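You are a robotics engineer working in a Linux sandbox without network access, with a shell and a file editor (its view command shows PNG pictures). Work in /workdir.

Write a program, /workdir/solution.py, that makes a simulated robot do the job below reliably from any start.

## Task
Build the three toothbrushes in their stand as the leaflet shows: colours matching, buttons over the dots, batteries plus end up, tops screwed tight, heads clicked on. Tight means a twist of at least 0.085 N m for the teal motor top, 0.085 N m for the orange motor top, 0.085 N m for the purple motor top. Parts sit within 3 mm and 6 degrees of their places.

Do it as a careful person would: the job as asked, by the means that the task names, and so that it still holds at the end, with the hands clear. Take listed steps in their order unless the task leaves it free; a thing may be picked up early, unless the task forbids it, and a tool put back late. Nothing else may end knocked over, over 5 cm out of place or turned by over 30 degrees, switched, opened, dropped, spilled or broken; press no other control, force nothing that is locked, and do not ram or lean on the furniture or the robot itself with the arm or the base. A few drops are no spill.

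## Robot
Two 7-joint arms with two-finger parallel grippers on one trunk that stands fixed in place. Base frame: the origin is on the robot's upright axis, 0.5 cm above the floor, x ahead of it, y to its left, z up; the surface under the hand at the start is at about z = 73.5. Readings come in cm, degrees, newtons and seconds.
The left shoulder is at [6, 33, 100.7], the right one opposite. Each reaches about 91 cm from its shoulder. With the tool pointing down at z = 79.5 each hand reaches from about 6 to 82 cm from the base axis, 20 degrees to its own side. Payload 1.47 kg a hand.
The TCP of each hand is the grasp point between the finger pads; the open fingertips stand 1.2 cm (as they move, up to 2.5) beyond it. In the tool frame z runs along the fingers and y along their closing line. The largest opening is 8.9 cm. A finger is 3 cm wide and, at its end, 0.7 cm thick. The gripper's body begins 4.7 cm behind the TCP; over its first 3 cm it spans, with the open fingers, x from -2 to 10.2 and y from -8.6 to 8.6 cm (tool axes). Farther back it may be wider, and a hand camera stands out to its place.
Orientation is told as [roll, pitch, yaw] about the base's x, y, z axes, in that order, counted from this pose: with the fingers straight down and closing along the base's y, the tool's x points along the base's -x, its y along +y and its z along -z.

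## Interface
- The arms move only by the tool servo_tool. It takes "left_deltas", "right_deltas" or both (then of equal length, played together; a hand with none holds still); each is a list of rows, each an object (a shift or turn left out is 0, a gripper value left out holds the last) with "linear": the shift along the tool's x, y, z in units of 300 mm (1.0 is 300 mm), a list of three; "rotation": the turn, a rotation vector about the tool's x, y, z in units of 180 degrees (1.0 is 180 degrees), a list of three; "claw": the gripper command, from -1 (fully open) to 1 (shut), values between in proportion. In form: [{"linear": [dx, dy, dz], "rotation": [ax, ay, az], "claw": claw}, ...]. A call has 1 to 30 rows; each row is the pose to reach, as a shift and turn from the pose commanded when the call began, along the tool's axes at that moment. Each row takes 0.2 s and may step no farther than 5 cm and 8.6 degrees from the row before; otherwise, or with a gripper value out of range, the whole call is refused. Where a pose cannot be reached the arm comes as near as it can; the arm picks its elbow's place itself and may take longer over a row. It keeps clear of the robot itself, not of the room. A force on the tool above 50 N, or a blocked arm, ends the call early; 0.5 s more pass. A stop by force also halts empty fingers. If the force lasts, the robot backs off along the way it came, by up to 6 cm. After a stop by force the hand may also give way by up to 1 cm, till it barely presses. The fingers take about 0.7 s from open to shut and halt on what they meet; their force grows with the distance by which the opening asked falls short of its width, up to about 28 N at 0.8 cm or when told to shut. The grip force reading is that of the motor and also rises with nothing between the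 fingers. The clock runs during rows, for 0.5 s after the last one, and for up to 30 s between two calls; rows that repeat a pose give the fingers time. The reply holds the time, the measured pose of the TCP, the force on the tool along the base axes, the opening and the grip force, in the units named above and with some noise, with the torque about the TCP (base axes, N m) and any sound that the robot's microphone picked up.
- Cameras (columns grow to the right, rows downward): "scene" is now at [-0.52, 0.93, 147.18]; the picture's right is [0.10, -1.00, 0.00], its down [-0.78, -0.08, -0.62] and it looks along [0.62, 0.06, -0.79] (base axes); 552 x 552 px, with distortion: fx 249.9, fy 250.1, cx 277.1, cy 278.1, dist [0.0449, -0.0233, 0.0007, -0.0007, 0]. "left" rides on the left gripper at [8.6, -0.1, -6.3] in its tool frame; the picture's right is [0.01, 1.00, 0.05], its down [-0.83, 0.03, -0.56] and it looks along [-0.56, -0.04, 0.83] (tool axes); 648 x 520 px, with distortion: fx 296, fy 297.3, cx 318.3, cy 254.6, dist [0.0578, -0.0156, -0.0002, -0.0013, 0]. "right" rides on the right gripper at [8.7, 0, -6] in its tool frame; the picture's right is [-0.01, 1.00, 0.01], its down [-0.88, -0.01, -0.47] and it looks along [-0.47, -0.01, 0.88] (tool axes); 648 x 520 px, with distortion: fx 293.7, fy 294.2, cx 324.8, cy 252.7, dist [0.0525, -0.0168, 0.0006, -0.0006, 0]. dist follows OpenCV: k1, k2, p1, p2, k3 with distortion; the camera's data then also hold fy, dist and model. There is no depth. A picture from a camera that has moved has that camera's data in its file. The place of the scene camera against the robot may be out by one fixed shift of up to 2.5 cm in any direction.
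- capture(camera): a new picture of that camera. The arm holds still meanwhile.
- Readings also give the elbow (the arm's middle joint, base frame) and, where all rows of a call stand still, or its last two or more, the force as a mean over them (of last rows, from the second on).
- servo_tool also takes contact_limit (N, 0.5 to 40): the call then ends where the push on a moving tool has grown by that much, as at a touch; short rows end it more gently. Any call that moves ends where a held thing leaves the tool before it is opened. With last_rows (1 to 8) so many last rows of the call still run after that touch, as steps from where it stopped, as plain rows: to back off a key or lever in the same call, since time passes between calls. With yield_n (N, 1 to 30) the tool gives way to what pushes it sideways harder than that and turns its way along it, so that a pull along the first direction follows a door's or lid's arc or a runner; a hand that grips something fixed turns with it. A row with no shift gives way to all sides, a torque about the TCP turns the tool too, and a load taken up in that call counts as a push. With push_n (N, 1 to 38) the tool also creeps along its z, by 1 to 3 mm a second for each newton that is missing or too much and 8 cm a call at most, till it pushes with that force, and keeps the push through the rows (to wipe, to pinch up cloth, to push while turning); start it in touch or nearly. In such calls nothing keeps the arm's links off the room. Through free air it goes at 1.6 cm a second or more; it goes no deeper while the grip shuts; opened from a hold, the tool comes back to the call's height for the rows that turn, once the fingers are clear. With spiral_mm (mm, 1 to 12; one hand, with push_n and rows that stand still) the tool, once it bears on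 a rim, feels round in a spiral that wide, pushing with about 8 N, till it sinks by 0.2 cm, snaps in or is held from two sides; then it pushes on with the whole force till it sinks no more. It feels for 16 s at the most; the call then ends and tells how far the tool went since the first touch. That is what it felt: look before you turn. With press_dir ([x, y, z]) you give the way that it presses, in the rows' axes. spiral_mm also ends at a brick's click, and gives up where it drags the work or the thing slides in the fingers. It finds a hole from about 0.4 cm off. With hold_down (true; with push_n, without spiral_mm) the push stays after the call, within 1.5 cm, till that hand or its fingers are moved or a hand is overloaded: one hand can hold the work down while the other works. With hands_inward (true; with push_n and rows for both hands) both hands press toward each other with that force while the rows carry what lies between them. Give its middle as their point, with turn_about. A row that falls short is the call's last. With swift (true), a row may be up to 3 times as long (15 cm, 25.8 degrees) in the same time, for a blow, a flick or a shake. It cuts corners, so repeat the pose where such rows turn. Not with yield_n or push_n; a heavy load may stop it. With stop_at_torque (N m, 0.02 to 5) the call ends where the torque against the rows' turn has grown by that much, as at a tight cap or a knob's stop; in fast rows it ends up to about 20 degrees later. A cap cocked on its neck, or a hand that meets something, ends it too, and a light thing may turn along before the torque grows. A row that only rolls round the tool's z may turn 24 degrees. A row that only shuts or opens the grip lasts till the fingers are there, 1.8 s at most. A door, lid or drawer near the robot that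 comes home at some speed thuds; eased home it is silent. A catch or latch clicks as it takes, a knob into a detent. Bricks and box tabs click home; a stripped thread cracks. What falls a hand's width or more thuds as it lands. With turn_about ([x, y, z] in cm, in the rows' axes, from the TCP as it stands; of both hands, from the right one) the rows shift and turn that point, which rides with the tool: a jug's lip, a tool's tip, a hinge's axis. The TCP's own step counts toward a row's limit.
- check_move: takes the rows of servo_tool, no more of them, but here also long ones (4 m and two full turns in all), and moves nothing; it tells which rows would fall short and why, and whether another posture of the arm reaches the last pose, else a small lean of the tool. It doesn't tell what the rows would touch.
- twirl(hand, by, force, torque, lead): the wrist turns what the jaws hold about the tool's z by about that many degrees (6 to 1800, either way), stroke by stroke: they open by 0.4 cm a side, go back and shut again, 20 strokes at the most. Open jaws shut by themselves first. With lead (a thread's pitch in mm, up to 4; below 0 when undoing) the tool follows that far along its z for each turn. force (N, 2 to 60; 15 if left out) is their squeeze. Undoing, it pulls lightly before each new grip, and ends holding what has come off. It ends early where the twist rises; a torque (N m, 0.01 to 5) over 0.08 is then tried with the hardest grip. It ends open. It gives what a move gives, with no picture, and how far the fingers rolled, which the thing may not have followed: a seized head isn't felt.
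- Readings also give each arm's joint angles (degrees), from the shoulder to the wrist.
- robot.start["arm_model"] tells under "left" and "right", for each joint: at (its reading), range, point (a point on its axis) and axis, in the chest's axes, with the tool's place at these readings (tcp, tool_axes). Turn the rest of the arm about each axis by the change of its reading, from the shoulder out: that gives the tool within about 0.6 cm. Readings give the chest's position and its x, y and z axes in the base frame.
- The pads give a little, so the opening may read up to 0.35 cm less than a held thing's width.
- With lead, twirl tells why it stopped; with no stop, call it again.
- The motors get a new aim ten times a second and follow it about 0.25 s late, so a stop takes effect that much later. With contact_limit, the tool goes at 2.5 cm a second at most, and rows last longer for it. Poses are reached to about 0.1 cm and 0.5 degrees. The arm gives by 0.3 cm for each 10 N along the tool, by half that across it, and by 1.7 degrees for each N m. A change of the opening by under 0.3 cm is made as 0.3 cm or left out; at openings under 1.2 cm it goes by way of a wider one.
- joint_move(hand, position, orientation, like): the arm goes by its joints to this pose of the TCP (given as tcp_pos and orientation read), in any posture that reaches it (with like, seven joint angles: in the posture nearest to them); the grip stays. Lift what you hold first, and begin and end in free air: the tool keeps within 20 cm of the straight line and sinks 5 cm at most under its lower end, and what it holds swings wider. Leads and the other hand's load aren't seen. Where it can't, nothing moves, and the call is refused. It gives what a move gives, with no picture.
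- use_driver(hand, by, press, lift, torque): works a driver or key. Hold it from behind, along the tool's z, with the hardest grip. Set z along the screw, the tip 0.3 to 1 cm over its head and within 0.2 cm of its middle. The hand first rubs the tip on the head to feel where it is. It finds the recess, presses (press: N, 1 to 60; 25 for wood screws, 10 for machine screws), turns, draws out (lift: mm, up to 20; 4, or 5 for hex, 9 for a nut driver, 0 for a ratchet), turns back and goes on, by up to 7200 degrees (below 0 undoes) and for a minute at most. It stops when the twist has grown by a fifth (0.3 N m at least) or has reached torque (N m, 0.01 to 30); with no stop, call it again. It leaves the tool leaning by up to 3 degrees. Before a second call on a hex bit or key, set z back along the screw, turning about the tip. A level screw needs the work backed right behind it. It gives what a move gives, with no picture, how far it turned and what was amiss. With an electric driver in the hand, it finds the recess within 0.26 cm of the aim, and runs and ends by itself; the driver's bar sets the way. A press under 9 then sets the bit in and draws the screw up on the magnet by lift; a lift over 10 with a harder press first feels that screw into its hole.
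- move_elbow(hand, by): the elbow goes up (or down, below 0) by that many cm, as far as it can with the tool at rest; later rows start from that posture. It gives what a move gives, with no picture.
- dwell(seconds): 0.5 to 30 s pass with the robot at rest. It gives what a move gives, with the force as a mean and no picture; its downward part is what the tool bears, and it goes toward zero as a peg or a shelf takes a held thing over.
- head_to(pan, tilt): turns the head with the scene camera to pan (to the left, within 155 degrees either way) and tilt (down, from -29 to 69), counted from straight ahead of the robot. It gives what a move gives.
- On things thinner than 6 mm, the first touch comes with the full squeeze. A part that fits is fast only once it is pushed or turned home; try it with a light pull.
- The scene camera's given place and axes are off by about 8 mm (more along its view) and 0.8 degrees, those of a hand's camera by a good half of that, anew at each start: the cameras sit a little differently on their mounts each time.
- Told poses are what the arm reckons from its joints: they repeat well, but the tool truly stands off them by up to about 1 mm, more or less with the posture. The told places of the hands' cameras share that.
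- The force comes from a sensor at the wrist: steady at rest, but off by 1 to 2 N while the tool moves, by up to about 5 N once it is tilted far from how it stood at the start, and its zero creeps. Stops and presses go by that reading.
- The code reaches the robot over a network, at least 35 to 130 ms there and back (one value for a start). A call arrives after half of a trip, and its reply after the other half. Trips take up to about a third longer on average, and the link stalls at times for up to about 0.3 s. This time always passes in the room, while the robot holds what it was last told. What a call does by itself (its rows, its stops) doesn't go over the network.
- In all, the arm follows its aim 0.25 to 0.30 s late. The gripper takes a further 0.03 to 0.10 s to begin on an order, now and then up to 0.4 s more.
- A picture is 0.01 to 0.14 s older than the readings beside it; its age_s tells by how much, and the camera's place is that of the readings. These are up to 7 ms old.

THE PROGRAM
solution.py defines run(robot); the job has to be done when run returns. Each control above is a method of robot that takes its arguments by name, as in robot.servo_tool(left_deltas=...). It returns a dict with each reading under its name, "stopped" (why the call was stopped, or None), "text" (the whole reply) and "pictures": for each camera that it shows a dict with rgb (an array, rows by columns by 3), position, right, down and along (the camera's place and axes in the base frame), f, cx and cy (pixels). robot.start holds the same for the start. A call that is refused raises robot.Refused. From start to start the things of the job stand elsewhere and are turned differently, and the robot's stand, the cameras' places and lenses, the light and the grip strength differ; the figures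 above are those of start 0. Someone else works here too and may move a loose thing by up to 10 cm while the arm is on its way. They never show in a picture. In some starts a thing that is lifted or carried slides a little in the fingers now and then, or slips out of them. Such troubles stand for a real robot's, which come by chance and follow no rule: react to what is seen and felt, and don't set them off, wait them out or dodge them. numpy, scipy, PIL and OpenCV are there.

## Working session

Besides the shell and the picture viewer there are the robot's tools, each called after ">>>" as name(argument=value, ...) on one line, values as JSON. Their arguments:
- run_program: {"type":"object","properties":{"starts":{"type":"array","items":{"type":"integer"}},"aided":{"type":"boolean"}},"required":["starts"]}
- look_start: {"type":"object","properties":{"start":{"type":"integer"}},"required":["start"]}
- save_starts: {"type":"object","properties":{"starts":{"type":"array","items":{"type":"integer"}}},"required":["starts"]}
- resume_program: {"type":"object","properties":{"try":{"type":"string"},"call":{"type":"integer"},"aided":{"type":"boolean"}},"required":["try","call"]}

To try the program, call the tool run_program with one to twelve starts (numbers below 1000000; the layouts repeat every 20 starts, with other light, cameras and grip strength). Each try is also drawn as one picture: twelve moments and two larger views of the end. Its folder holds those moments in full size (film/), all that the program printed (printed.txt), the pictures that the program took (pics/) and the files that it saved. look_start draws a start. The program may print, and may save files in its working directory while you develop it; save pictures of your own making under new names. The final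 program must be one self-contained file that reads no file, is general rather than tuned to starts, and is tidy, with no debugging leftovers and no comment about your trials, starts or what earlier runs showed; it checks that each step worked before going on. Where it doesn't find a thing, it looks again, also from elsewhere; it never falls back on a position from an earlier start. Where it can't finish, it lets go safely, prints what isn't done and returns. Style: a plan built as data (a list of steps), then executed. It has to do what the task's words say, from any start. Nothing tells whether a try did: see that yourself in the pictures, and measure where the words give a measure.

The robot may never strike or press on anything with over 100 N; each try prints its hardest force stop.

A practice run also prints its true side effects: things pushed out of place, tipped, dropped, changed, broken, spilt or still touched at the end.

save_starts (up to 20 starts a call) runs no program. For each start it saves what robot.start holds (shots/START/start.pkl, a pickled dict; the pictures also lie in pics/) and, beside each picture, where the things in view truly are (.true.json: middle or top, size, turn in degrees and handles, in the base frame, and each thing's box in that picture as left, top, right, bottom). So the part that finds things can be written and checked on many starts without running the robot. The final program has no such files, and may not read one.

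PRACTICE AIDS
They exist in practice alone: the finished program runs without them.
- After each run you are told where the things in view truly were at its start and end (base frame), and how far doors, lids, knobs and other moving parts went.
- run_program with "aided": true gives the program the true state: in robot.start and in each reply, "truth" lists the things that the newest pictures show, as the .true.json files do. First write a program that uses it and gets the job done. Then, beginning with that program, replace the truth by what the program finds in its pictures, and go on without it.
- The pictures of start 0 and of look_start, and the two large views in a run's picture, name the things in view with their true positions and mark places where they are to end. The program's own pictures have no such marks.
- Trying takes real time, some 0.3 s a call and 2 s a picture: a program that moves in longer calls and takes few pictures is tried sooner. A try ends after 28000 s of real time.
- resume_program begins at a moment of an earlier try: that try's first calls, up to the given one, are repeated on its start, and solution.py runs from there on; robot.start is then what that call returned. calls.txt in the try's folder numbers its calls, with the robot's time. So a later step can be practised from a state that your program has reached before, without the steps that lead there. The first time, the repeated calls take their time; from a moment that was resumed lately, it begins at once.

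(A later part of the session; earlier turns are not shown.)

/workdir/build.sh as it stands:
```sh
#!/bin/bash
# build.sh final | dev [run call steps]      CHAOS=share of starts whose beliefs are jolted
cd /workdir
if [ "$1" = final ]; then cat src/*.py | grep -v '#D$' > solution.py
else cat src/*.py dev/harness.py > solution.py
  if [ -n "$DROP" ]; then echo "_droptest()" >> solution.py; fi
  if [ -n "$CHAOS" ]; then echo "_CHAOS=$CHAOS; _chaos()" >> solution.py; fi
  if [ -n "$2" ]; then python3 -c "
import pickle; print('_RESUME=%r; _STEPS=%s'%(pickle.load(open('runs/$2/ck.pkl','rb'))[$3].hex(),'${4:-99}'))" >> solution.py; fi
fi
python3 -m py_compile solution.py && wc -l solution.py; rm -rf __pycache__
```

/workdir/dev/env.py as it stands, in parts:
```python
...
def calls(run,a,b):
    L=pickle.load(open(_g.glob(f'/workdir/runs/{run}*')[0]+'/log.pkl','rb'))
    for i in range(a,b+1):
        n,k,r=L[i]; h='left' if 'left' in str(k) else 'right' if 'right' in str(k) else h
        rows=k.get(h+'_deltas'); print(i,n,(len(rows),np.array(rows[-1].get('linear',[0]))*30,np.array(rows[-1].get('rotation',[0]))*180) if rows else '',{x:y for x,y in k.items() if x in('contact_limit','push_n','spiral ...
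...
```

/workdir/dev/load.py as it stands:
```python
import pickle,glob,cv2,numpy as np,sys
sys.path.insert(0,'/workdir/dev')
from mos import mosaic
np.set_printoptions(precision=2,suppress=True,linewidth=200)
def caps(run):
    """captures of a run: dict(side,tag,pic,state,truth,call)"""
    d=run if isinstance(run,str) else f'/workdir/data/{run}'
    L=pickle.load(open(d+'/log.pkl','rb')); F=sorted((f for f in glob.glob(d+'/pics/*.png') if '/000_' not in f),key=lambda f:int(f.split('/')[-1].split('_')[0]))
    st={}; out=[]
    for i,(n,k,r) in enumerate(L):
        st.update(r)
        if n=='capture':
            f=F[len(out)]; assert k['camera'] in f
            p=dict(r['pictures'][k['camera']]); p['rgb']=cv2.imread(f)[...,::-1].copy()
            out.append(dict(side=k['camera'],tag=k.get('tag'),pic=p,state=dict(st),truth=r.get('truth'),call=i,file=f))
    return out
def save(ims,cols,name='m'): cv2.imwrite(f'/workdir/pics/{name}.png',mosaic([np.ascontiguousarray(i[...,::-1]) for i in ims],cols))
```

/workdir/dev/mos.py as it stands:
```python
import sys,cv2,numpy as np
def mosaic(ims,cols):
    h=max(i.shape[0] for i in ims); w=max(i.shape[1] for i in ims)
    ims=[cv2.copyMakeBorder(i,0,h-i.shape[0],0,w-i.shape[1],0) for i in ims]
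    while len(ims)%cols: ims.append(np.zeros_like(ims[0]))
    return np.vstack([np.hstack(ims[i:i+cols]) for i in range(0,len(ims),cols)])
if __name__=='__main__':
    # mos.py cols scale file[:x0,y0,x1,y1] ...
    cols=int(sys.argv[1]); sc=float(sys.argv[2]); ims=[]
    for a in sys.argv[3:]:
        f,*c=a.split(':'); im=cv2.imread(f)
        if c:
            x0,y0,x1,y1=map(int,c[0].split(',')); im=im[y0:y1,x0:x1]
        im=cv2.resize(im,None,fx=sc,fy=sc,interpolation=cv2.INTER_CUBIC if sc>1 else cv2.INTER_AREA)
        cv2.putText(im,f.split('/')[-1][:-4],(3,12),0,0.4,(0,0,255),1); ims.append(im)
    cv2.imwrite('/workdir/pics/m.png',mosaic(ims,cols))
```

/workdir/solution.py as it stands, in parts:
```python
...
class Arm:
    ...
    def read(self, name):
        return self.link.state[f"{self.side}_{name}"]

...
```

```bash
cd /workdir && ./build.sh final && awk 'length>100{print FILENAME": "FNR}' solution.py; grep -n -E "dbg|versus|#D|truth|open\(|pickle|checkpoint|resumed" solution.py; python3 -m pyflakes solution.py 2>/dev/null; cp solution.py data/final_038.py; sed -n '/def goes_in/,/def mount/p' solution.py; python3 - <<'E'
import ast,re
s=open('/workdir/solution.py').read(); t=ast.parse(s)
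names=[n.name for n in ast.walk(t) if isinstance(n,(ast.FunctionDef,ast.ClassDef))]+[x.id for n in t.body if isinstance(n,ast.Assign) for x in ast.walk(n.targets[0]) if isinstance(x,ast.Name)]+[a.asname or a.name for n in t.body if isinstance(n,(ast.Import,ast.ImportFrom)) for a in n.names]
print('unused:',[n for n in names if len(re.findall(r'\b'+n+r'\b',s))<2])
E
```

```text
1848 solution.py
    def goes_in(self, arm, tool, misses):
        """Nudge the held part if it has stopped short; true if it is on its way into its seat.

        The more often it stops short, the likelier it is that it has only slid in the fingers.
        """
        allowed, foot = RELEASE[arm.held.kind], (tool @ arm.hold)[:3, 3]
        for angle in (0, 10, -10, 0) if arm.held.kind == "handle" else [0]:  # its foot is oval
            if arm.over(tool) > allowed and arm.still_holds:
                if abs(lacking := angle - rotvec(arm.pose @ inv(tool))[2]) > 2:
                    arm.swing(foot, lacking, 2, stop_at_torque=TIGHT)
                arm.nudge()
        return arm.over(tool) <= allowed + 0.06 * misses and arm.still_holds

    def goes_on(self, arm, tool, clicks):
        """Press the held head home if it gives, as it does only on its pin; true if it is on."""
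        head, touch, allowed = arm.held, arm.over(tool), RELEASE["head"]
        if touch > allowed and arm.still_holds:
            arm.press(20, depth=0.5)
        gives = arm.over(tool) <= max(allowed, touch - 0.3) and arm.still_holds
        head.clicked = arm.link.clicks > clicks or gives and arm.press(36, arm.over(tool) + 0.5)
        beside_pin = -0.35 < arm.over(tool) < 0.15  # as low as its seat, yet with no click
        return head.clicked or gives and not beside_pin

    def set_on(self, part, grip):
        """Carry the held part to its seat, feel for the way in, and let go of it there."""
        world, arm, carrier = self.world, grip.arm, self.world.carrier(part)
        self.bring(arm, grip.hover, grip.posture)
        view, clicks = self.check_hold(arm), arm.link.clicks
        load = apply(arm.pose @ arm.hold, world.scale * HULLS[part.kind])
        if not (world.still_there(carrier, view, load) if carrier
                else world.confirm_stand([view], load)):
            raise Setback(f"the seat of the {part} has moved")
        goal = frame(grip.pose[:3, :3], world.seat(part)[:3, 3])
        for misses, probe in enumerate(PROBES):
            tool = self.lower(arm, probe @ goal, world.measures(part).sunk, LOWERED[part.kind])
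            if (self.goes_on(arm, tool, clicks) if part.kind == "head"
                    else self.goes_in(arm, tool, misses)):
                part.pose, part.mounted = goal, True
                self.release(arm)
                return
            arm.rise(0.7)
            self.check_hold(arm)
        arm.failed.append(tool)
        raise Setback(f"the {part} did not go down to its seat")

    def mount(self, part):
unused: ['__str__', '__call__']
```

>>> run_program(starts=[300,301,302,303,304,305,306,307,308,309])

```text
start 300: the program ran to its end; ended at 1268 s after 769 calls; force stops 0; side effects: none; picture: runs/038_start300/film.png
truly, at the start (base frame, cm): toothbrush stand middle [58.6, 8.7, 75.3], turned -82.0 degrees; teal toothbrush handle middle [43.6, 8.9, 77.1], turned 4.0 degrees; toothbrush battery middle [61.6, 34.8, 76.0], turned -151.0 degrees; orange toothbrush handle middle [69.0, 23.8, 77.1], turned -70.0 degrees; toothbrush battery middle [67.5, 42.7, 76.0], turned 0.0 degrees; purple toothbrush handle middle [37.8, 19.2, 77.1], turned 69.0 degrees; toothbrush battery middle [70.6, 6.7, 76.0], turned -31.0 degrees; teal motor top middle [75.4, -26.8, 74.6], turned 76.0 degrees; teal brush head middle [63.1, -15.0, 78.0], turned -80.0 degrees; orange motor top middle [70.0, 16.1, 74.7], turned 131.0 degrees; orange brush head middle [63.4, -10.0, 78.0], turned -90.0 degrees; purple motor top middle [55.6, -28.7, 74.7], turned -143.0 degrees; purple brush head middle [65.0, -21.4, 78.0], turned -99.0 degrees; battery block middle [54.0, 34.6, 74.4], turned -73.0 degrees
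truly, at the end (base frame, cm): toothbrush stand middle [58.6, 8.7, 75.3], turned -82.0 degrees; teal toothbrush handle middle [58.0, 16.0, 78.7], turned -81.0 degrees; orange toothbrush handle middle [59.0, 8.8, 78.7], turned -81.0 degrees; purple toothbrush handle middle [60.1, 1.6, 78.7], turned -82.0 degrees; teal motor top middle [58.0, 16.0, 84.2], turned 57.0 degrees; teal brush head middle [57.8, 15.9, 88.8], turned -82.0 degrees; orange motor top middle [59.0, 8.8, 84.2], turned 81.0 degrees; orange brush head middle [58.8, 8.7, 88.8], turned -81.0 degrees; purple motor top middle [60.1, 1.6, 84.2], turned 109.0 degrees; purple brush head middle [59.8, 1.5, 88.8], turned -81.0 degrees; battery block middle [54.0, 34.6, 74.4], turned -73.0 degrees
All done.

start 301: the program ran to its end; ended at 1310 s after 861 calls; force stops 0; side effects: none; picture: runs/038_start301/film.png
truly, at the start (base frame, cm): toothbrush stand middle [56.6, 14.8, 76.3], turned 167.0 degrees; teal toothbrush handle middle [45.9, 35.9, 78.2], turned -178.0 degrees; toothbrush battery middle [54.4, 46.2, 77.0], turned 26.0 degrees; orange toothbrush handle middle [69.2, 27.3, 78.2], turned 119.0 degrees; toothbrush battery middle [37.7, 19.9, 77.0], turned 50.0 degrees; purple toothbrush handle middle [42.0, -4.6, 78.2], turned -76.0 degrees; toothbrush battery middle [40.4, 27.2, 77.0], turned 9.0 degrees; teal motor top middle [60.1, 5.2, 75.7], turned -105.0 degrees; teal brush head middle [48.3, -18.1, 79.1], turned -102.0 degrees; orange motor top middle [49.8, -4.5, 75.7], turned 166.0 degrees; orange brush head middle [46.5, -26.6, 79.1], turned -106.0 degrees; purple motor top middle [66.4, -33.3, 75.7], turned 47.0 degrees; purple brush head middle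 [45.2, -23.4, 79.1], turned -107.0 degrees; peg block middle [46.6, -21.7, 75.7], turned -110.0 degrees; battery block middle [55.5, 33.6, 75.4], turned -100.0 degrees
truly, at the end (base frame, cm): toothbrush stand middle [53.4, 21.3, 76.3], turned 165.0 degrees; teal toothbrush handle middle [60.6, 19.1, 79.8], turned 166.0 degrees; orange toothbrush handle middle [53.3, 20.9, 79.8], turned 166.0 degrees; purple toothbrush handle middle [46.1, 22.8, 79.8], turned 166.0 degrees; teal motor top middle [60.6, 19.1, 85.4], turned -40.0 degrees; teal brush head middle [60.6, 19.3, 90.1], turned 166.0 degrees; orange motor top middle [53.3, 20.9, 85.4], turned 149.0 degrees; orange brush head middle [53.4, 21.2, 90.1], turned 166.0 degrees; purple motor top middle [46.1, 22.8, 85.4], turned 138.0 degrees; purple brush head middle [46.2, 23.0, 90.2], turned 166.0 degrees; battery block middle [55.5, 33.6, 75.4], turned -100.0 degrees; peg block middle [46.6, -21.7, 75.7], turned -110.0 degrees
Could not calibrate the cameras on the stand: the views of the stand do not agree.
All done.

start 302: the program ran to its end; ended at 1289 s after 781 calls; force stops 0; side effects: none; picture: runs/038_start302/film.png
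truly, at the start (base frame, cm): toothbrush stand middle [56.9, -9.4, 75.0], turned 178.0 degrees; teal toothbrush handle middle [33.1, -3.5, 76.8], turned -103.0 degrees; toothbrush battery middle [40.2, 6.6, 75.7], turned -43.0 degrees; orange toothbrush handle middle [41.3, -26.9, 76.8], turned -54.0 degrees; toothbrush battery middle [38.7, -5.8, 75.7], turned 120.0 degrees; purple toothbrush handle middle [58.8, 23.8, 76.8], turned -54.0 degrees; toothbrush battery middle [54.1, 21.3, 75.7], turned -39.0 degrees; teal motor top middle [58.4, -42.3, 74.3], turned 82.0 degrees; teal brush head middle [46.5, -42.6, 77.8], turned -114.0 degrees; orange motor top middle [51.1, -28.1, 74.3], turned 176.0 degrees; orange brush head middle [44.7, -45.4, 77.8], turned -101.0 degrees; purple motor top middle [47.9, -56.8, 74.3], turned 136.0 degrees; purple brush head middle [47.2, -35.5, 77.8], turned -91.0 degrees; battery block middle [55.1, 6.5, 74.1], turned 135.0 degrees; peg block middle [47.4, -40.4, 74.5], turned -103.0 degrees; leaflet middle [81.2, -14.6, 86.4], turned -95.0 degrees
truly, at the end (base frame, cm): toothbrush stand middle [56.9, -9.4, 75.0], turned 177.0 degrees; purple toothbrush handle middle [49.5, -9.5, 78.4], turned 179.0 degrees; toothbrush battery middle [64.3, -10.2, 80.8], turned -80.0 degrees; teal motor top middle [64.3, -10.2, 84.0], turned 62.0 degrees; teal brush head middle [64.3, -9.9, 88.7], turned 177.0 degrees; orange motor top middle [56.9, -9.8, 84.0], turned 47.0 degrees; orange brush head middle [57.0, -9.6, 88.7], turned 178.0 degrees; purple motor top middle [49.5, -9.5, 84.0], turned 74.0 degrees; purple brush head middle [49.5, -9.2, 88.7], turned 177.0 degrees; peg block middle [47.4, -40.4, 74.5], turned -103.0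 degrees
All done.

start 303: the program ran to its end; ended at 1247 s after 766 calls; force stops 0; side effects: none; picture: runs/038_start303/film.png
truly, at the start (base frame, cm): toothbrush stand middle [53.3, -8.6, 75.1], turned -14.0 degrees; teal toothbrush handle middle [52.0, 13.5, 76.8], turned -5.0 degrees; toothbrush battery middle [77.3, 26.4, 75.7], turned 139.0 degrees; orange toothbrush handle middle [48.1, 34.2, 76.8], turned 156.0 degrees; toothbrush battery middle [45.7, 19.0, 75.7], turned -175.0 degrees; purple toothbrush handle middle [76.2, 22.0, 76.8], turned -155.0 degrees; toothbrush battery middle [71.4, 10.8, 75.7], turned 158.0 degrees; teal motor top middle [39.6, -35.0, 74.4], turned 174.0 degrees; teal brush head middle [60.9, -21.0, 77.7], turned -126.0 degrees; orange motor top middle [45.0, -28.3, 74.5], turned 148.0 degrees; orange brush head middle [59.6, -25.0, 77.7], turned -128.0 degrees; purple motor top middle [76.5, -11.7, 74.5], turned 142.0 degrees; purple brush head middle [55.7, -28.7, 77.7], turned -127.0 degrees; peg block middle [58.8, -27.0, 74.5], turned -123.0 degrees; battery block middle [65.7, 21.7, 74.2], turned -54.0 degrees
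truly, at the end (base frame, cm): toothbrush stand middle [53.3, -8.6, 75.1], turned -14.0 degrees; teal toothbrush handle middle [46.5, -6.5, 78.4], turned -14.0 degrees; orange toothbrush handle middle [53.4, -8.3, 78.4], turned -14.0 degrees; purple toothbrush handle middle [60.2, -10.0, 78.4], turned -16.0 degrees; teal motor top middle [46.5, -6.5, 83.7], turned 141.0 degrees; teal brush head middle [46.5, -6.7, 88.1], turned -15.0 degrees; orange motor top middle [53.4, -8.3, 83.7], turned 151.0 degrees; orange brush head middle [53.3, -8.5, 88.1], turned -14.0 degrees; purple motor top middle [60.2, -10.0, 83.7], turned -154.0 degrees; purple brush head middle [60.1, -10.2, 88.1], turned -16.0 degrees; peg block middle [58.8, -27.0, 74.5], turned -123.0 degrees
All done.

start 304: the program ran to its end; ended at 1302 s after 844 calls; force stops 0; side effects: none; picture: runs/038_start304/film.png
truly, at the start (base frame, cm): toothbrush stand middle [47.4, -4.5, 76.6], turned 101.0 degrees; teal toothbrush handle middle [63.2, -16.4, 78.6], turned 119.0 degrees; toothbrush battery middle [66.0, 0.4, 77.4], turned -125.0 degrees; orange toothbrush handle middle [50.9, 25.2, 78.6], turned -35.0 degrees; toothbrush battery middle [70.0, 23.7, 77.4], turned 94.0 degrees; purple toothbrush handle middle [61.6, 7.5, 78.6], turned 41.0 degrees; toothbrush battery middle [59.8, 36.3, 77.4], turned 87.0 degrees; teal motor top middle [42.2, -37.4, 75.9], turned 172.0 degrees; teal brush head middle [51.2, -24.5, 79.6], turned -87.0 degrees; orange motor top middle [44.6, -26.3, 75.9], turned 171.0 degrees; orange brush head middle [57.7, -34.5, 79.6], turned -36.0 degrees; purple motor top middle [71.9, -16.5, 75.9], turned -97.0 degrees; purple brush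 head middle [52.7, -29.8, 79.6], turned -69.0 degrees; peg block middle [54.8, -29.7, 76.0], turned -74.0 degrees; battery block middle [62.6, 22.9, 75.6], turned -65.0 degrees
truly, at the end (base frame, cm): toothbrush stand middle [47.4, -4.4, 76.6], turned 101.0 degrees; teal toothbrush handle middle [48.6, -12.3, 80.3], turned 101.0 degrees; orange toothbrush handle middle [47.0, -4.5, 80.3], turned 101.0 degrees; purple toothbrush handle middle [45.5, 3.4, 80.3], turned 101.0 degrees; teal motor top middle [48.6, -12.3, 86.4], turned -81.0 degrees; teal brush head middle [48.8, -12.3, 91.4], turned 101.0 degrees; orange motor top middle [47.0, -4.5, 86.4], turned -90.0 degrees; orange brush head middle [47.3, -4.5, 91.4], turned 101.0 degrees; purple motor top middle [45.5, 3.4, 86.4], turned -152.0 degrees; purple brush head middle [45.7, 3.4, 91.4], turned 101.0 degrees; peg block middle [54.8, -29.7, 76.0], turned -74.0 degrees
All done.

start 305: the program ran to its end; ended at 1412 s after 808 calls; force stops 0; side effects: none; picture: runs/038_start305/film.png
truly, at the start (base frame, cm): toothbrush stand middle [34.1, -11.9, 74.9], turned -52.0 degrees; teal toothbrush handle middle [43.6, 26.6, 76.8], turned -9.0 degrees; toothbrush battery middle [31.6, 31.8, 75.6], turned -45.0 degrees; orange toothbrush handle middle [32.5, 19.0, 76.8], turned -7.0 degrees; toothbrush battery middle [25.6, 11.5, 75.6], turned 179.0 degrees; purple toothbrush handle middle [36.3, 24.2, 76.8], turned -38.0 degrees; toothbrush battery middle [37.5, 16.1, 75.6], turned 80.0 degrees; teal motor top middle [32.7, -31.0, 74.2], turned -135.0 degrees; teal brush head middle [51.2, -28.1, 77.7], turned -113.0 degrees; orange motor top middle [53.9, -4.1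, 74.2], turned -127.0 degrees; orange brush head middle [53.1, -25.5, 77.7], turned -108.0 degrees; purple motor top middle [53.1, -15.7, 74.2], turned -110.0 degrees; purple brush head middle [51.3, -31.6, 77.7], turned -131.0 degrees; peg block middle [51.4, -28.2, 74.2], turned -113.0 degrees; battery block middle [54.1, 16.4, 73.9], turned -81.0 degrees; leaflet middle [72.5, 1.5, 86.3], turned -90.0 degrees
truly, at the end (base frame, cm): toothbrush stand middle [34.2, -11.9, 74.9], turned -52.0 degrees; teal toothbrush handle middle [29.7, -5.6, 78.5], turned -52.0 degrees; orange toothbrush handle middle [34.5, -11.7, 78.5], turned -51.0 degrees; purple toothbrush handle middle [39.2, -17.8, 78.5], turned -53.0 degrees; teal motor top middle [29.7, -5.6, 84.3], turned -11.0 degrees; teal brush head middle [29.6, -5.7, 89.2], turned -52.0 degrees; orange motor top middle [34.5, -11.7, 84.3], turned -84.0 degrees; orange brush head middle [34.3, -11.9, 89.2], turned -51.0 degrees; purple motor top middle [39.2, -17.8, 84.3], turned -54.0 degrees; purple brush head middle [39.0, -17.9, 89.2], turned -53.0 degrees; peg block middle [51.4, -28.2, 74.2], turned -113.0 degrees
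All done.

start 306: the program ran to its end; ended at 1963 s after 1216 calls; force stops 0; side effects: none; picture: runs/038_start306/film.png
truly, at the start (base frame, cm): toothbrush stand middle [36.5, 1.4, 75.8], turned 104.0 degrees; teal toothbrush handle middle [52.0, 37.6, 77.7], turned -158.0 degrees; toothbrush battery middle [48.6, 4.7, 76.5], turned 96.0 degrees; orange toothbrush handle middle [50.8, -2.3, 77.7], turned -151.0 degrees; toothbrush battery middle [39.9, 27.9, 76.5], turned 18.0 degrees; purple toothbrush handle middle [54.1, -5.7, 77.7], turned 137.0 degrees; toothbrush battery middle [45.9, -5.1, 76.5], turned -157.0 degrees; teal motor top middle [49.5, -18.8, 75.2], turned -132.0 degrees; teal brush head middle [60.1, -22.6, 78.7], turned -88.0 degrees; orange motor top middle [48.6, 12.0, 75.2], turned 15.0 degrees; orange brush head middle [60.0, -12.5, 78.7], turned -93.0 degrees; purple motor top middle [55.2, -36.1, 75.2], turned 47.0 degrees; purple brush head middle [61.6, -15.2, 78.7], turned -88.0 degrees; battery block middle [51.3, 23.6, 74.9], turned -85.0 degrees; peg block middle [61.7, -18.1, 75.3], turned -89.0 degrees; leaflet middle [80.8, -11.5, 87.3], turned -77.0 degrees
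truly, at the end (base frame, cm): toothbrush stand middle [36.5, 1.4, 75.8], turned 103.0 degrees; teal toothbrush handle middle [37.8, -6.0, 79.3], turned 104.0 degrees; orange toothbrush handle middle [36.2, 1.2, 79.3], turned 104.0 degrees; purple toothbrush handle middle [34.4, 8.5, 79.3], turned 105.0 degrees; teal motor top middle [37.8, -6.0, 84.9], turned -172.0 degrees; teal brush head middle [50.0, 2.2, 74.6], turned 82.0 degrees; orange motor top middle [36.2, 1.2, 84.9], turned 173.0 degrees; orange brush head middle [60.0, -12.5, 78.7], turned -93.0 degrees; purple motor top middle [34.4, 8.5, 84.9], turned -167.0 degrees; purple brush head middle [61.6, -15.2, 78.7], turned -88.0 degrees; battery block middle [51.3, 23.6, 74.9], turned -85.0 degrees
Could not set the teal brush's top on: the arm stopped (left hand): the held thing left the tool; the commanded pose is now the measured one.
Could not set the purple brush's top on: joint_move was refused: it found no way there; nothing moved.
Could not set the teal brush's head on: the teal brush's head is not seated.
Could not set the teal brush's head on: the teal brush's head is not seated.
Could not set the teal brush's head on: the fingers missed the teal brush's head.
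Could not set the teal brush's head on: the teal brush's head is not seated.
Not done: set the teal brush's head on; click the teal brush's head home; set the orange brush's head on; click the orange brush's head home; set the purple brush's head on; click the purple brush's head home; see that the button of the teal brush's handle is still over its dot; see that the button of the orange brush's handle is still over its dot; see that the button of the purple brush's handle is still over its dot

start 307: the program ran to its end; ended at 1292 s after 822 calls; force stops 0; side effects: none; picture: runs/038_start307/film.png
truly, at the start (base frame, cm): toothbrush stand middle [57.9, 1.8, 76.1], turned 69.0 degrees; teal toothbrush handle middle [41.9, 18.4, 77.9], turned -100.0 degrees; toothbrush battery middle [52.7, 23.2, 76.8], turned 96.0 degrees; orange toothbrush handle middle [46.4, 3.5, 77.9], turned 137.0 degrees; toothbrush battery middle [41.2, 28.1, 76.8], turned 128.0 degrees; purple toothbrush handle middle [67.6, 1.6, 77.9], turned 8.0 degrees; toothbrush battery middle [70.3, 29.6, 76.8], turned -13.0 degrees; teal motor top middle [58.7, -32.5, 75.5], turned -149.0 degrees; teal brush head middle [76.8, -11.9, 78.8], turned -117.0 degrees; orange motor top middle [59.6, -15.9, 75.5], turned -163.0 degrees; orange brush head middle [72.9, -22.0, 78.8], turned -107.0 degrees; purple motor top middle [51.2, -26.2, 75.5], turned -44.0 degrees; purple brush head middle [75.5, -14.8, 78.8], turned -119.0 degrees; battery block middle [53.8, 29.8, 75.2], turned -34.0 degrees
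truly, at the end (base frame, cm): toothbrush stand middle [57.9, 1.8, 76.1], turned 69.0 degrees; teal toothbrush handle middle [54.9, -4.9, 79.5], turned 69.0 degrees; orange toothbrush handle middle [57.5, 2.0, 79.5], turned 70.0 degrees; purple toothbrush handle middle [60.2, 8.8, 79.5], turned 69.0 degrees; teal motor top middle [54.9, -4.9, 85.1], turned 11.0 degrees; teal brush head middle [55.1, -4.9, 89.6], turned 67.0 degrees; orange motor top middle [57.5, 2.0, 85.1], turned -94.0 degrees; orange brush head middle [57.8, 1.9, 89.6], turned 69.0 degrees; purple motor top middle [60.2, 8.8, 85.1], turned -126.0 degrees; purple brush head middle [60.4, 8.7, 89.6], turned 69.0 degrees; battery block middle [53.8, 29.8, 75.2], turned -34.0 degrees
All done.

start 308: the program ran to its end; ended at 1377 s after 809 calls; force stops 0; side effects: none; picture: runs/038_start308/film.png
truly, at the start (base frame, cm): toothbrush stand middle [61.0, -3.1, 74.9], turned -61.0 degrees; teal toothbrush handle middle [44.8, 9.5, 76.7], turned 51.0 degrees; toothbrush battery middle [35.3, 17.1, 75.6], turned 47.0 degrees; orange toothbrush handle middle [49.2, 11.2, 76.7], turned 28.0 degrees; toothbrush battery middle [63.4, 10.6, 75.6], turned -39.0 degrees; purple toothbrush handle middle [38.3, -6.0, 76.7], turned -60.0 degrees; toothbrush battery middle [46.8, -6.3, 75.6], turned 91.0 degrees; teal motor top middle [53.4, -16.7, 74.3], turned -76.0 degrees; teal brush head middle [53.6, -23.0, 77.7], turned -79.0 degrees; orange motor top middle [72.8, -43.2, 74.3], turned 84.0 degrees; orange brush head middle [59.5, -31.4, 77.7], turned -71.0 degrees; purple motor top middle [42.6, -38.1, 74.3], turned -71.0 degrees; purple brush head middle [58.5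, -27.4, 77.7], turned -54.0 degrees; peg block middle [57.5, -28.8, 74.4], turned -70.0 degrees; battery block middle [64.9, 23.9, 75.5], turned -76.0 degrees
truly, at the end (base frame, cm): toothbrush stand middle [61.1, -3.1, 74.9], turned -62.0 degrees; teal toothbrush handle middle [58.0, 3.4, 78.2], turned -61.0 degrees; orange toothbrush handle middle [61.4, -2.9, 78.2], turned -60.0 degrees; purple toothbrush handle middle [64.9, -9.3, 78.2], turned -61.0 degrees; teal motor top middle [58.0, 3.4, 83.7], turned 39.0 degrees; teal brush head middle [57.8, 3.3, 88.2], turned -62.0 degrees; orange motor top middle [61.4, -2.9, 83.7], turned 62.0 degrees; orange brush head middle [61.2, -3.0, 88.2], turned -61.0 degrees; purple motor top middle [64.9, -9.3, 83.7], turned 62.0 degrees; purple brush head middle [64.7, -9.4, 88.2], turned -61.0 degrees; peg block middle [57.5, -28.8, 74.4], turned -70.0 degrees
All done.

start 309: the program ran to its end; ended at 1448 s after 864 calls; force stops 0; side effects: none; picture: runs/038_start309/film.png
truly, at the start (base frame, cm): toothbrush stand middle [62.0, 0.1, 75.4], turned -92.0 degrees; teal toothbrush handle middle [81.4, -0.1, 77.3], turned -2.0 degrees; toothbrush battery middle [76.0, 9.4, 76.1], turned 100.0 degrees; orange toothbrush handle middle [38.6, 28.2, 77.3], turned 73.0 degrees; toothbrush battery middle [44.3, -4.8, 76.1], turned -159.0 degrees; purple toothbrush handle middle [75.4, -4.9, 77.3], turned -39.0 degrees; toothbrush battery middle [49.1, 1.5, 76.1], turned -97.0 degrees; teal motor top middle [61.3, -41.2, 74.7], turned -60.0 degrees; teal brush head middle [70.8, -17.4, 78.2], turned -65.0 degrees; orange motor top middle [51.0, -8.0, 74.8], turned 17.0 degrees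; orange brush head middle [70.8, -20.8, 78.2], turned -62.0 degrees; purple motor top middle [55.3, -18.2, 74.8], turned -9.0 degrees; purple brush head middle [74.3, -22.3, 78.2], turned -81.0 degrees; battery block middle [62.0, 26.4, 74.5], turned -84.0 degrees; peg block middle [72.6, -19.4, 74.8], turned -76.0 degrees
truly, at the end (base frame, cm): toothbrush stand middle [62.0, 0.0, 75.4], turned -92.0 degrees; teal toothbrush handle middle [62.7, 7.6, 78.9], turned -91.0 degrees; orange toothbrush handle middle [62.5, 0.0, 78.9], turned -91.0 degrees; toothbrush battery middle [62.2, -7.5, 81.3], turned -150.0 degrees; purple toothbrush handle middle [62.2, -7.5, 78.9], turned -92.0 degrees; teal motor top middle [62.7, 7.6, 84.6], turned -70.0 degrees; teal brush head middle [62.5, 7.6, 89.3], turned -93.0 degrees; orange motor top middle [62.5, 0.0, 84.6], turned -87.0 degrees; orange brush head middle [62.2, 0.0, 89.3], turned -92.0 degrees; purple motor top middle [62.2, -7.5, 84.6], turned -19.0 degrees; purple brush head middle [62.0, -7.5, 89.4], turned -91.0 degrees; battery block middle [62.0, 26.4, 74.5], turned -84.0 degrees
All done.
```

View /workdir/runs/038_start306/film.png

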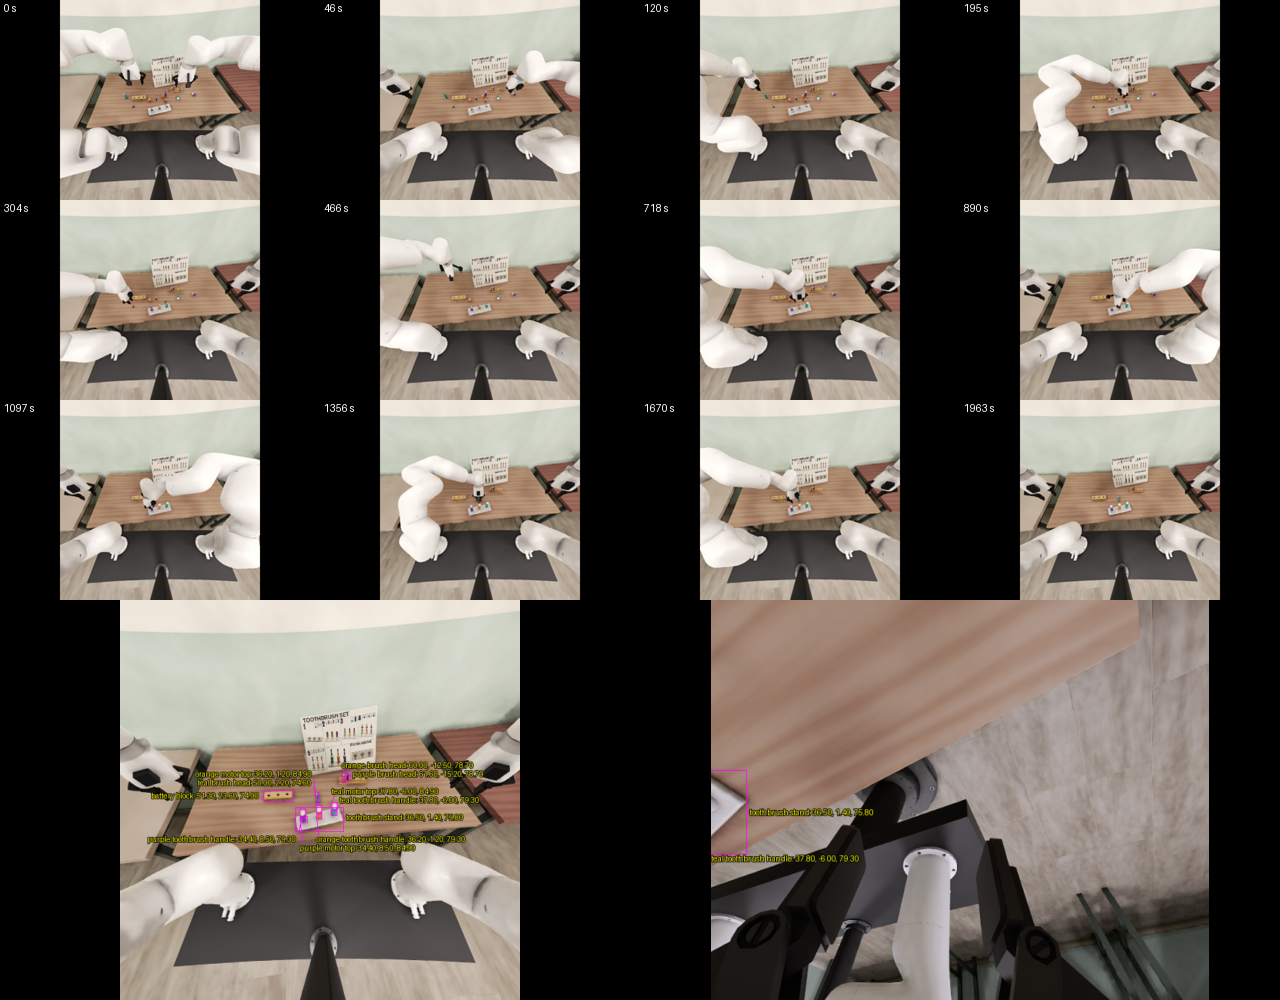

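```bash
cd /workdir && ls runs/038_start306 runs/038_start306/pics | head -12; ls runs/038_start306/pics | wc -l; sed -n '700,704p' runs/038_start306/calls.txt | cut -c1-250; ./build.sh dev
```

```text
runs/038_start306:
calls.txt
film
film.png
pics
printed.txt
solution.py

runs/038_start306/pics:
000_left.json
000_left.png
000_right.json
434
700 1126.8 s servo_tool
701 1127.8 s servo_tool
702 1128.9 s dwell
703 1130.0 s servo_tool
704 1131.1 s dwell
2019 solution.py
```

>>> run_program(starts=[306,301], aided=true)

```text
start 306: the program ran to its end; ended at 1321 s after 808 calls; force stops 0; side effects: none; picture: runs/039_start306/film.png
truly, at the start (base frame, cm): toothbrush stand middle [36.5, 1.4, 75.8], turned 104.0 degrees; teal toothbrush handle middle [52.0, 37.6, 77.7], turned -158.0 degrees; toothbrush battery middle [48.6, 4.7, 76.5], turned 96.0 degrees; orange toothbrush handle middle [50.8, -2.3, 77.7], turned -151.0 degrees; toothbrush battery middle [39.9, 27.9, 76.5], turned 18.0 degrees; purple toothbrush handle middle [54.1, -5.7, 77.7], turned 137.0 degrees; toothbrush battery middle [45.9, -5.1, 76.5], turned -157.0 degrees; teal motor top middle [49.5, -18.8, 75.2], turned -132.0 degrees; teal brush head middle [60.1, -22.6, 78.7], turned -88.0 degrees; orange motor top middle [48.6, 12.0, 75.2], turned 15.0 degrees; orange brush head middle [60.0, -12.5, 78.7], turned -93.0 degrees; purple motor top middle [55.2, -36.1, 75.2], turned 47.0 degrees; purple brush head middle [61.6, -15.2, 78.7], turned -88.0 degrees; battery block middle [51.3, 23.6, 74.9], turned -85.0 degrees; peg block middle [61.7, -18.1, 75.3], turned -89.0 degrees; leaflet middle [80.8, -11.5, 87.3], turned -77.0 degrees
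truly, at the end (base frame, cm): toothbrush stand middle [36.6, 1.4, 75.8], turned 104.0 degrees; teal toothbrush handle middle [37.9, -5.9, 79.3], turned 104.0 degrees; orange toothbrush handle middle [36.2, 1.3, 79.3], turned 105.0 degrees; purple toothbrush handle middle [34.5, 8.5, 79.3], turned 104.0 degrees; teal motor top middle [37.9, -5.9, 84.9], turned -169.0 degrees; teal brush head middle [38.2, -5.9, 89.5], turned 105.0 degrees; orange motor top middle [36.2, 1.3, 84.9], turned -166.0 degrees; orange brush head middle [36.4, 1.4, 89.5], turned 103.0 degrees; purple motor top middle [34.5, 8.5, 84.9], turned -147.0 degrees; purple brush head middle [34.7, 8.5, 89.5], turned 104.0 degrees; battery block middle [51.3, 23.6, 74.9], turned -85.0 degrees
Could not set the purple brush's top on: joint_move was refused: it found no way there; nothing moved.
All done.

start 301: the program ran to its end; ended at 1260 s after 813 calls; force stops 0; side effects: none; picture: runs/039_start301/film.png
truly, at the start (base frame, cm): toothbrush stand middle [56.6, 14.8, 76.3], turned 167.0 degrees; teal toothbrush handle middle [45.9, 35.9, 78.2], turned -178.0 degrees; toothbrush battery middle [54.4, 46.2, 77.0], turned 26.0 degrees; orange toothbrush handle middle [69.2, 27.3, 78.2], turned 119.0 degrees; toothbrush battery middle [37.7, 19.9, 77.0], turned 50.0 degrees; purple toothbrush handle middle [42.0, -4.6, 78.2], turned -76.0 degrees; toothbrush battery middle [40.4, 27.2, 77.0], turned 9.0 degrees; teal motor top middle [60.1, 5.2, 75.7], turned -105.0 degrees; teal brush head middle [48.3, -18.1, 79.1], turned -102.0 degrees; orange motor top middle [49.8, -4.5, 75.7], turned 166.0 degrees; orange brush head middle [46.5, -26.6, 79.1], turned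 -106.0 degrees; purple motor top middle [66.4, -33.3, 75.7], turned 47.0 degrees; purple brush head middle [45.2, -23.4, 79.1], turned -107.0 degrees; peg block middle [46.6, -21.7, 75.7], turned -110.0 degrees; battery block middle [55.5, 33.6, 75.4], turned -100.0 degrees
truly, at the end (base frame, cm): toothbrush stand middle [56.6, 14.9, 76.3], turned 167.0 degrees; teal toothbrush handle middle [63.8, 12.8, 79.8], turned 168.0 degrees; orange toothbrush handle middle [56.6, 14.5, 79.8], turned 166.0 degrees; purple toothbrush handle middle [49.3, 16.2, 79.8], turned 168.0 degrees; teal motor top middle [63.8, 12.8, 85.4], turned -28.0 degrees; teal brush head middle [63.9, 13.0, 90.1], turned 168.0 degrees; orange motor top middle [56.6, 14.5, 85.4], turned 149.0 degrees; orange brush head middle [56.6, 14.7, 90.1], turned 167.0 degrees; purple motor top middle [49.3, 16.2, 85.4], turned 149.0 degrees; purple brush head middle [49.4, 16.4, 90.1], turned 168.0 degrees; battery block middle [55.5, 33.6, 75.4], turned -100.0 degrees; peg block middle [46.6, -21.7, 75.7], turned -110.0 degrees
All done.
```

```bash
cd /workdir && ls runs/038_start306/pics | tail -4; cat runs/038_start306/pics/$(ls runs/038_start306/pics | grep json | tail -1) | cut -c1-600; echo; ./py - <<'E'
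from load import *
import json
d='/workdir/runs/038_start306'
C=[l.split() for l in open(d+'/calls.txt') if 'capture' in l]
F=sorted(f for f in glob.glob(d+'/pics/*.png') if '/000_' not in f); print(len(C),len(F))
ims=[]
for c,f in zip(C,F):
    if int(c[0])>715:
        im=cv2.resize(cv2.imread(f)[...,::-1],(259,208),interpolation=cv2.INTER_AREA).copy(); cv2.putText(im,c[0],(4,16),0,.55,(255,255,0),2); ims.append(im)
print(len(ims)); save(ims[:36],6,'m')
E
grep "==" runs/039_start306/dbg.txt | tail -14
```

```text
992_left.json
992_left.png
997_left.json
997_left.png
{"position": [57.49, 2.64, 80.37], "right": [-0.0512, -0.9986, 0.0116], "down": [-0.6927, 0.0438, 0.7199], "along": [-0.7194, 0.0288, -0.694], "f": 273.3, "cx": 317.6, "cy": 253.6, "fy": 273.0, "dist": [0.0617, -0.0125, 0.0001, 0.0008, 0], "model": "radial", "age_s": 0.034}

214 214
92
[489 815s] == turn the button of the orange brush's handle over its dot cpu 67
[498 826s] == set the purple brush's top on cpu 68
[579 958s] == screw the purple brush's top tight cpu 75
[645 1074s] == turn the button of the purple brush's handle over its dot cpu 77
[654 1084s] == set the teal brush's head on cpu 77
[696 1153s] == click the teal brush's head home cpu 81
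[696 1153s] == set the orange brush's head on cpu 81
[738 1220s] == click the orange brush's head home cpu 86
[738 1220s] == set the purple brush's head on cpu 86
[782 1293s] == click the purple brush's head home cpu 90
[782 1293s] == see that the button of the teal brush's handle is still over its dot cpu 90
[788 1300s] == see that the button of the orange brush's handle is still over its dot cpu 90
[794 1308s] == see that the button of the purple brush's handle is still over its dot cpu 91
[800 1316s] == take the hands clear cpu 92
```

View /workdir/pics/m.png

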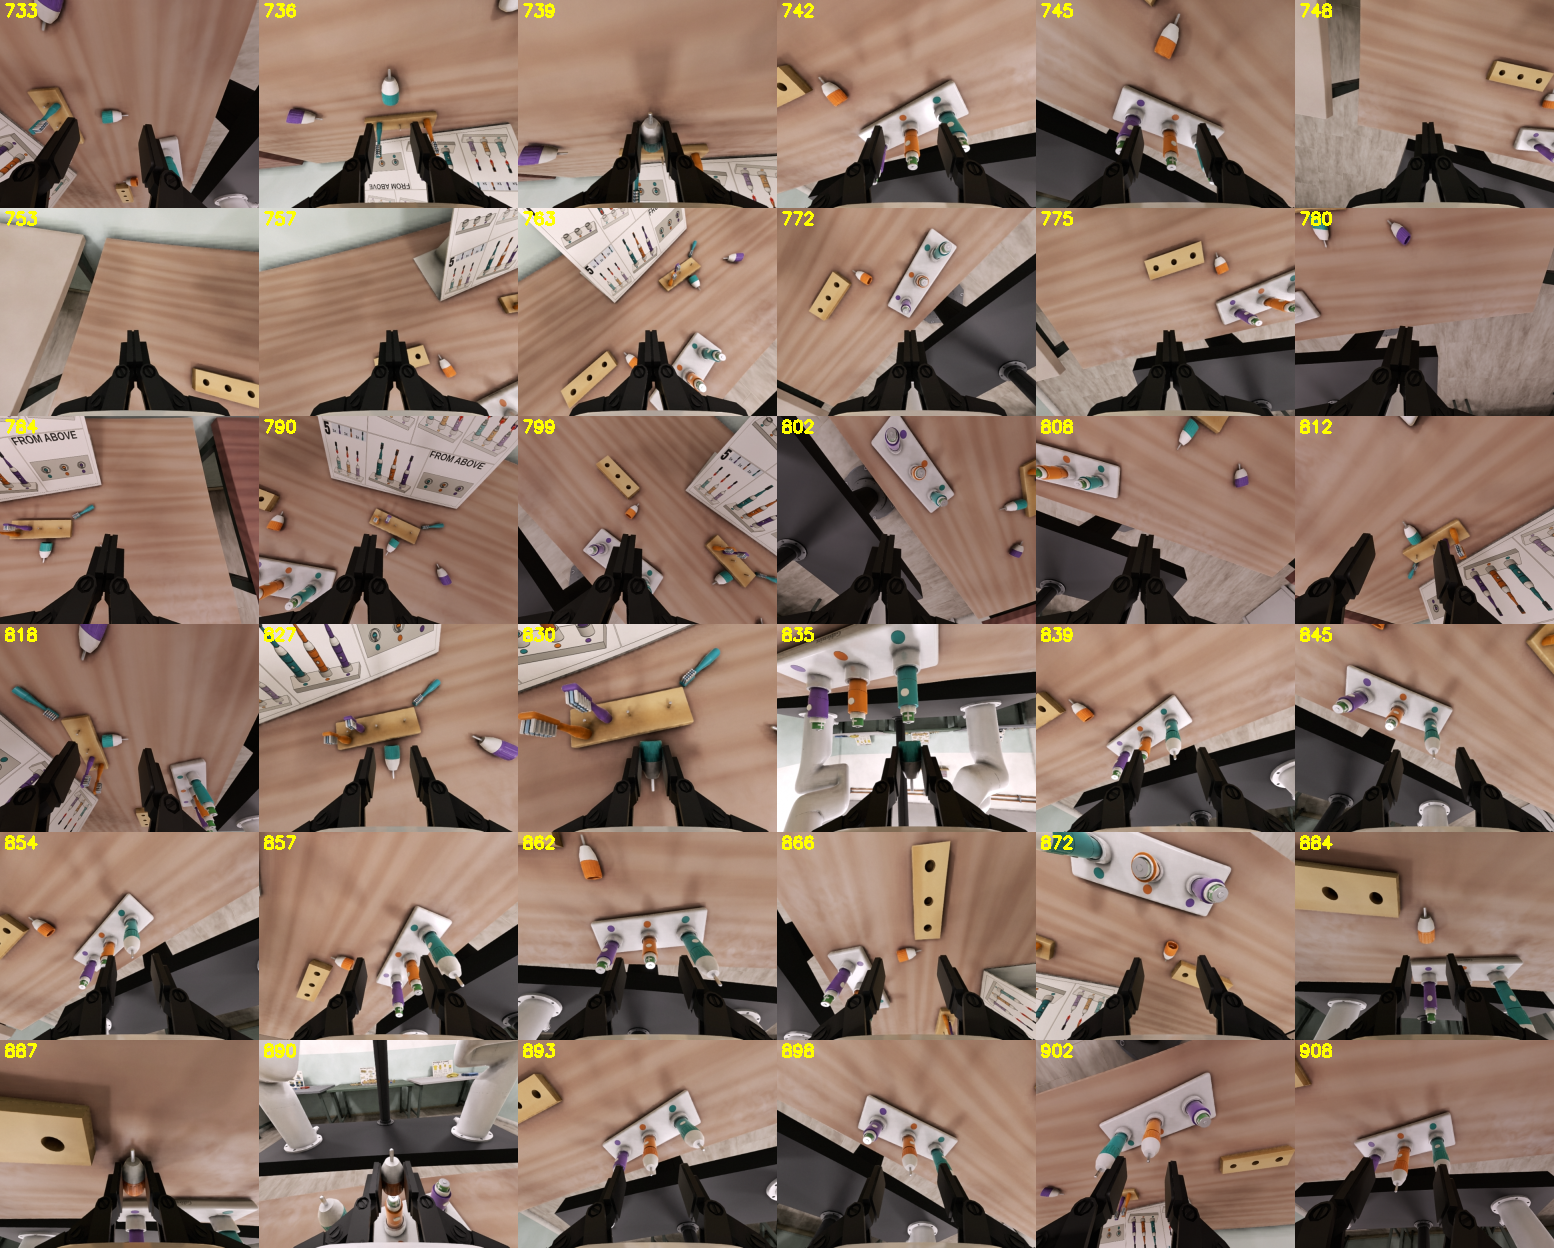

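```bash
cd /workdir && cat > dev/film.py <<'E'
from load import *
d=glob.glob(f'/workdir/runs/{sys.argv[1]}*')[0]; a,b=int(sys.argv[2]),int(sys.argv[3])
C=[l.split() for l in open(d+'/calls.txt') if 'capture' in l]
F=sorted((f for f in glob.glob(d+'/pics/*.png') if '/000_' not in f),key=lambda f:int(f.split('/')[-1].split('_')[0]))
ims=[]
for c,f in zip(C[-len(F):],F):
    if a<=int(c[0])<=b:
        im=cv2.resize(cv2.imread(f)[...,::-1],(259,208),interpolation=cv2.INTER_AREA).copy(); cv2.putText(im,c[0],(4,16),0,.55,(255,255,0),2); ims.append(im)
print(len(ims)); save(ims[:36],6,'m')
E
./py film.py 038_start306 715 1216
```

```text
92
```

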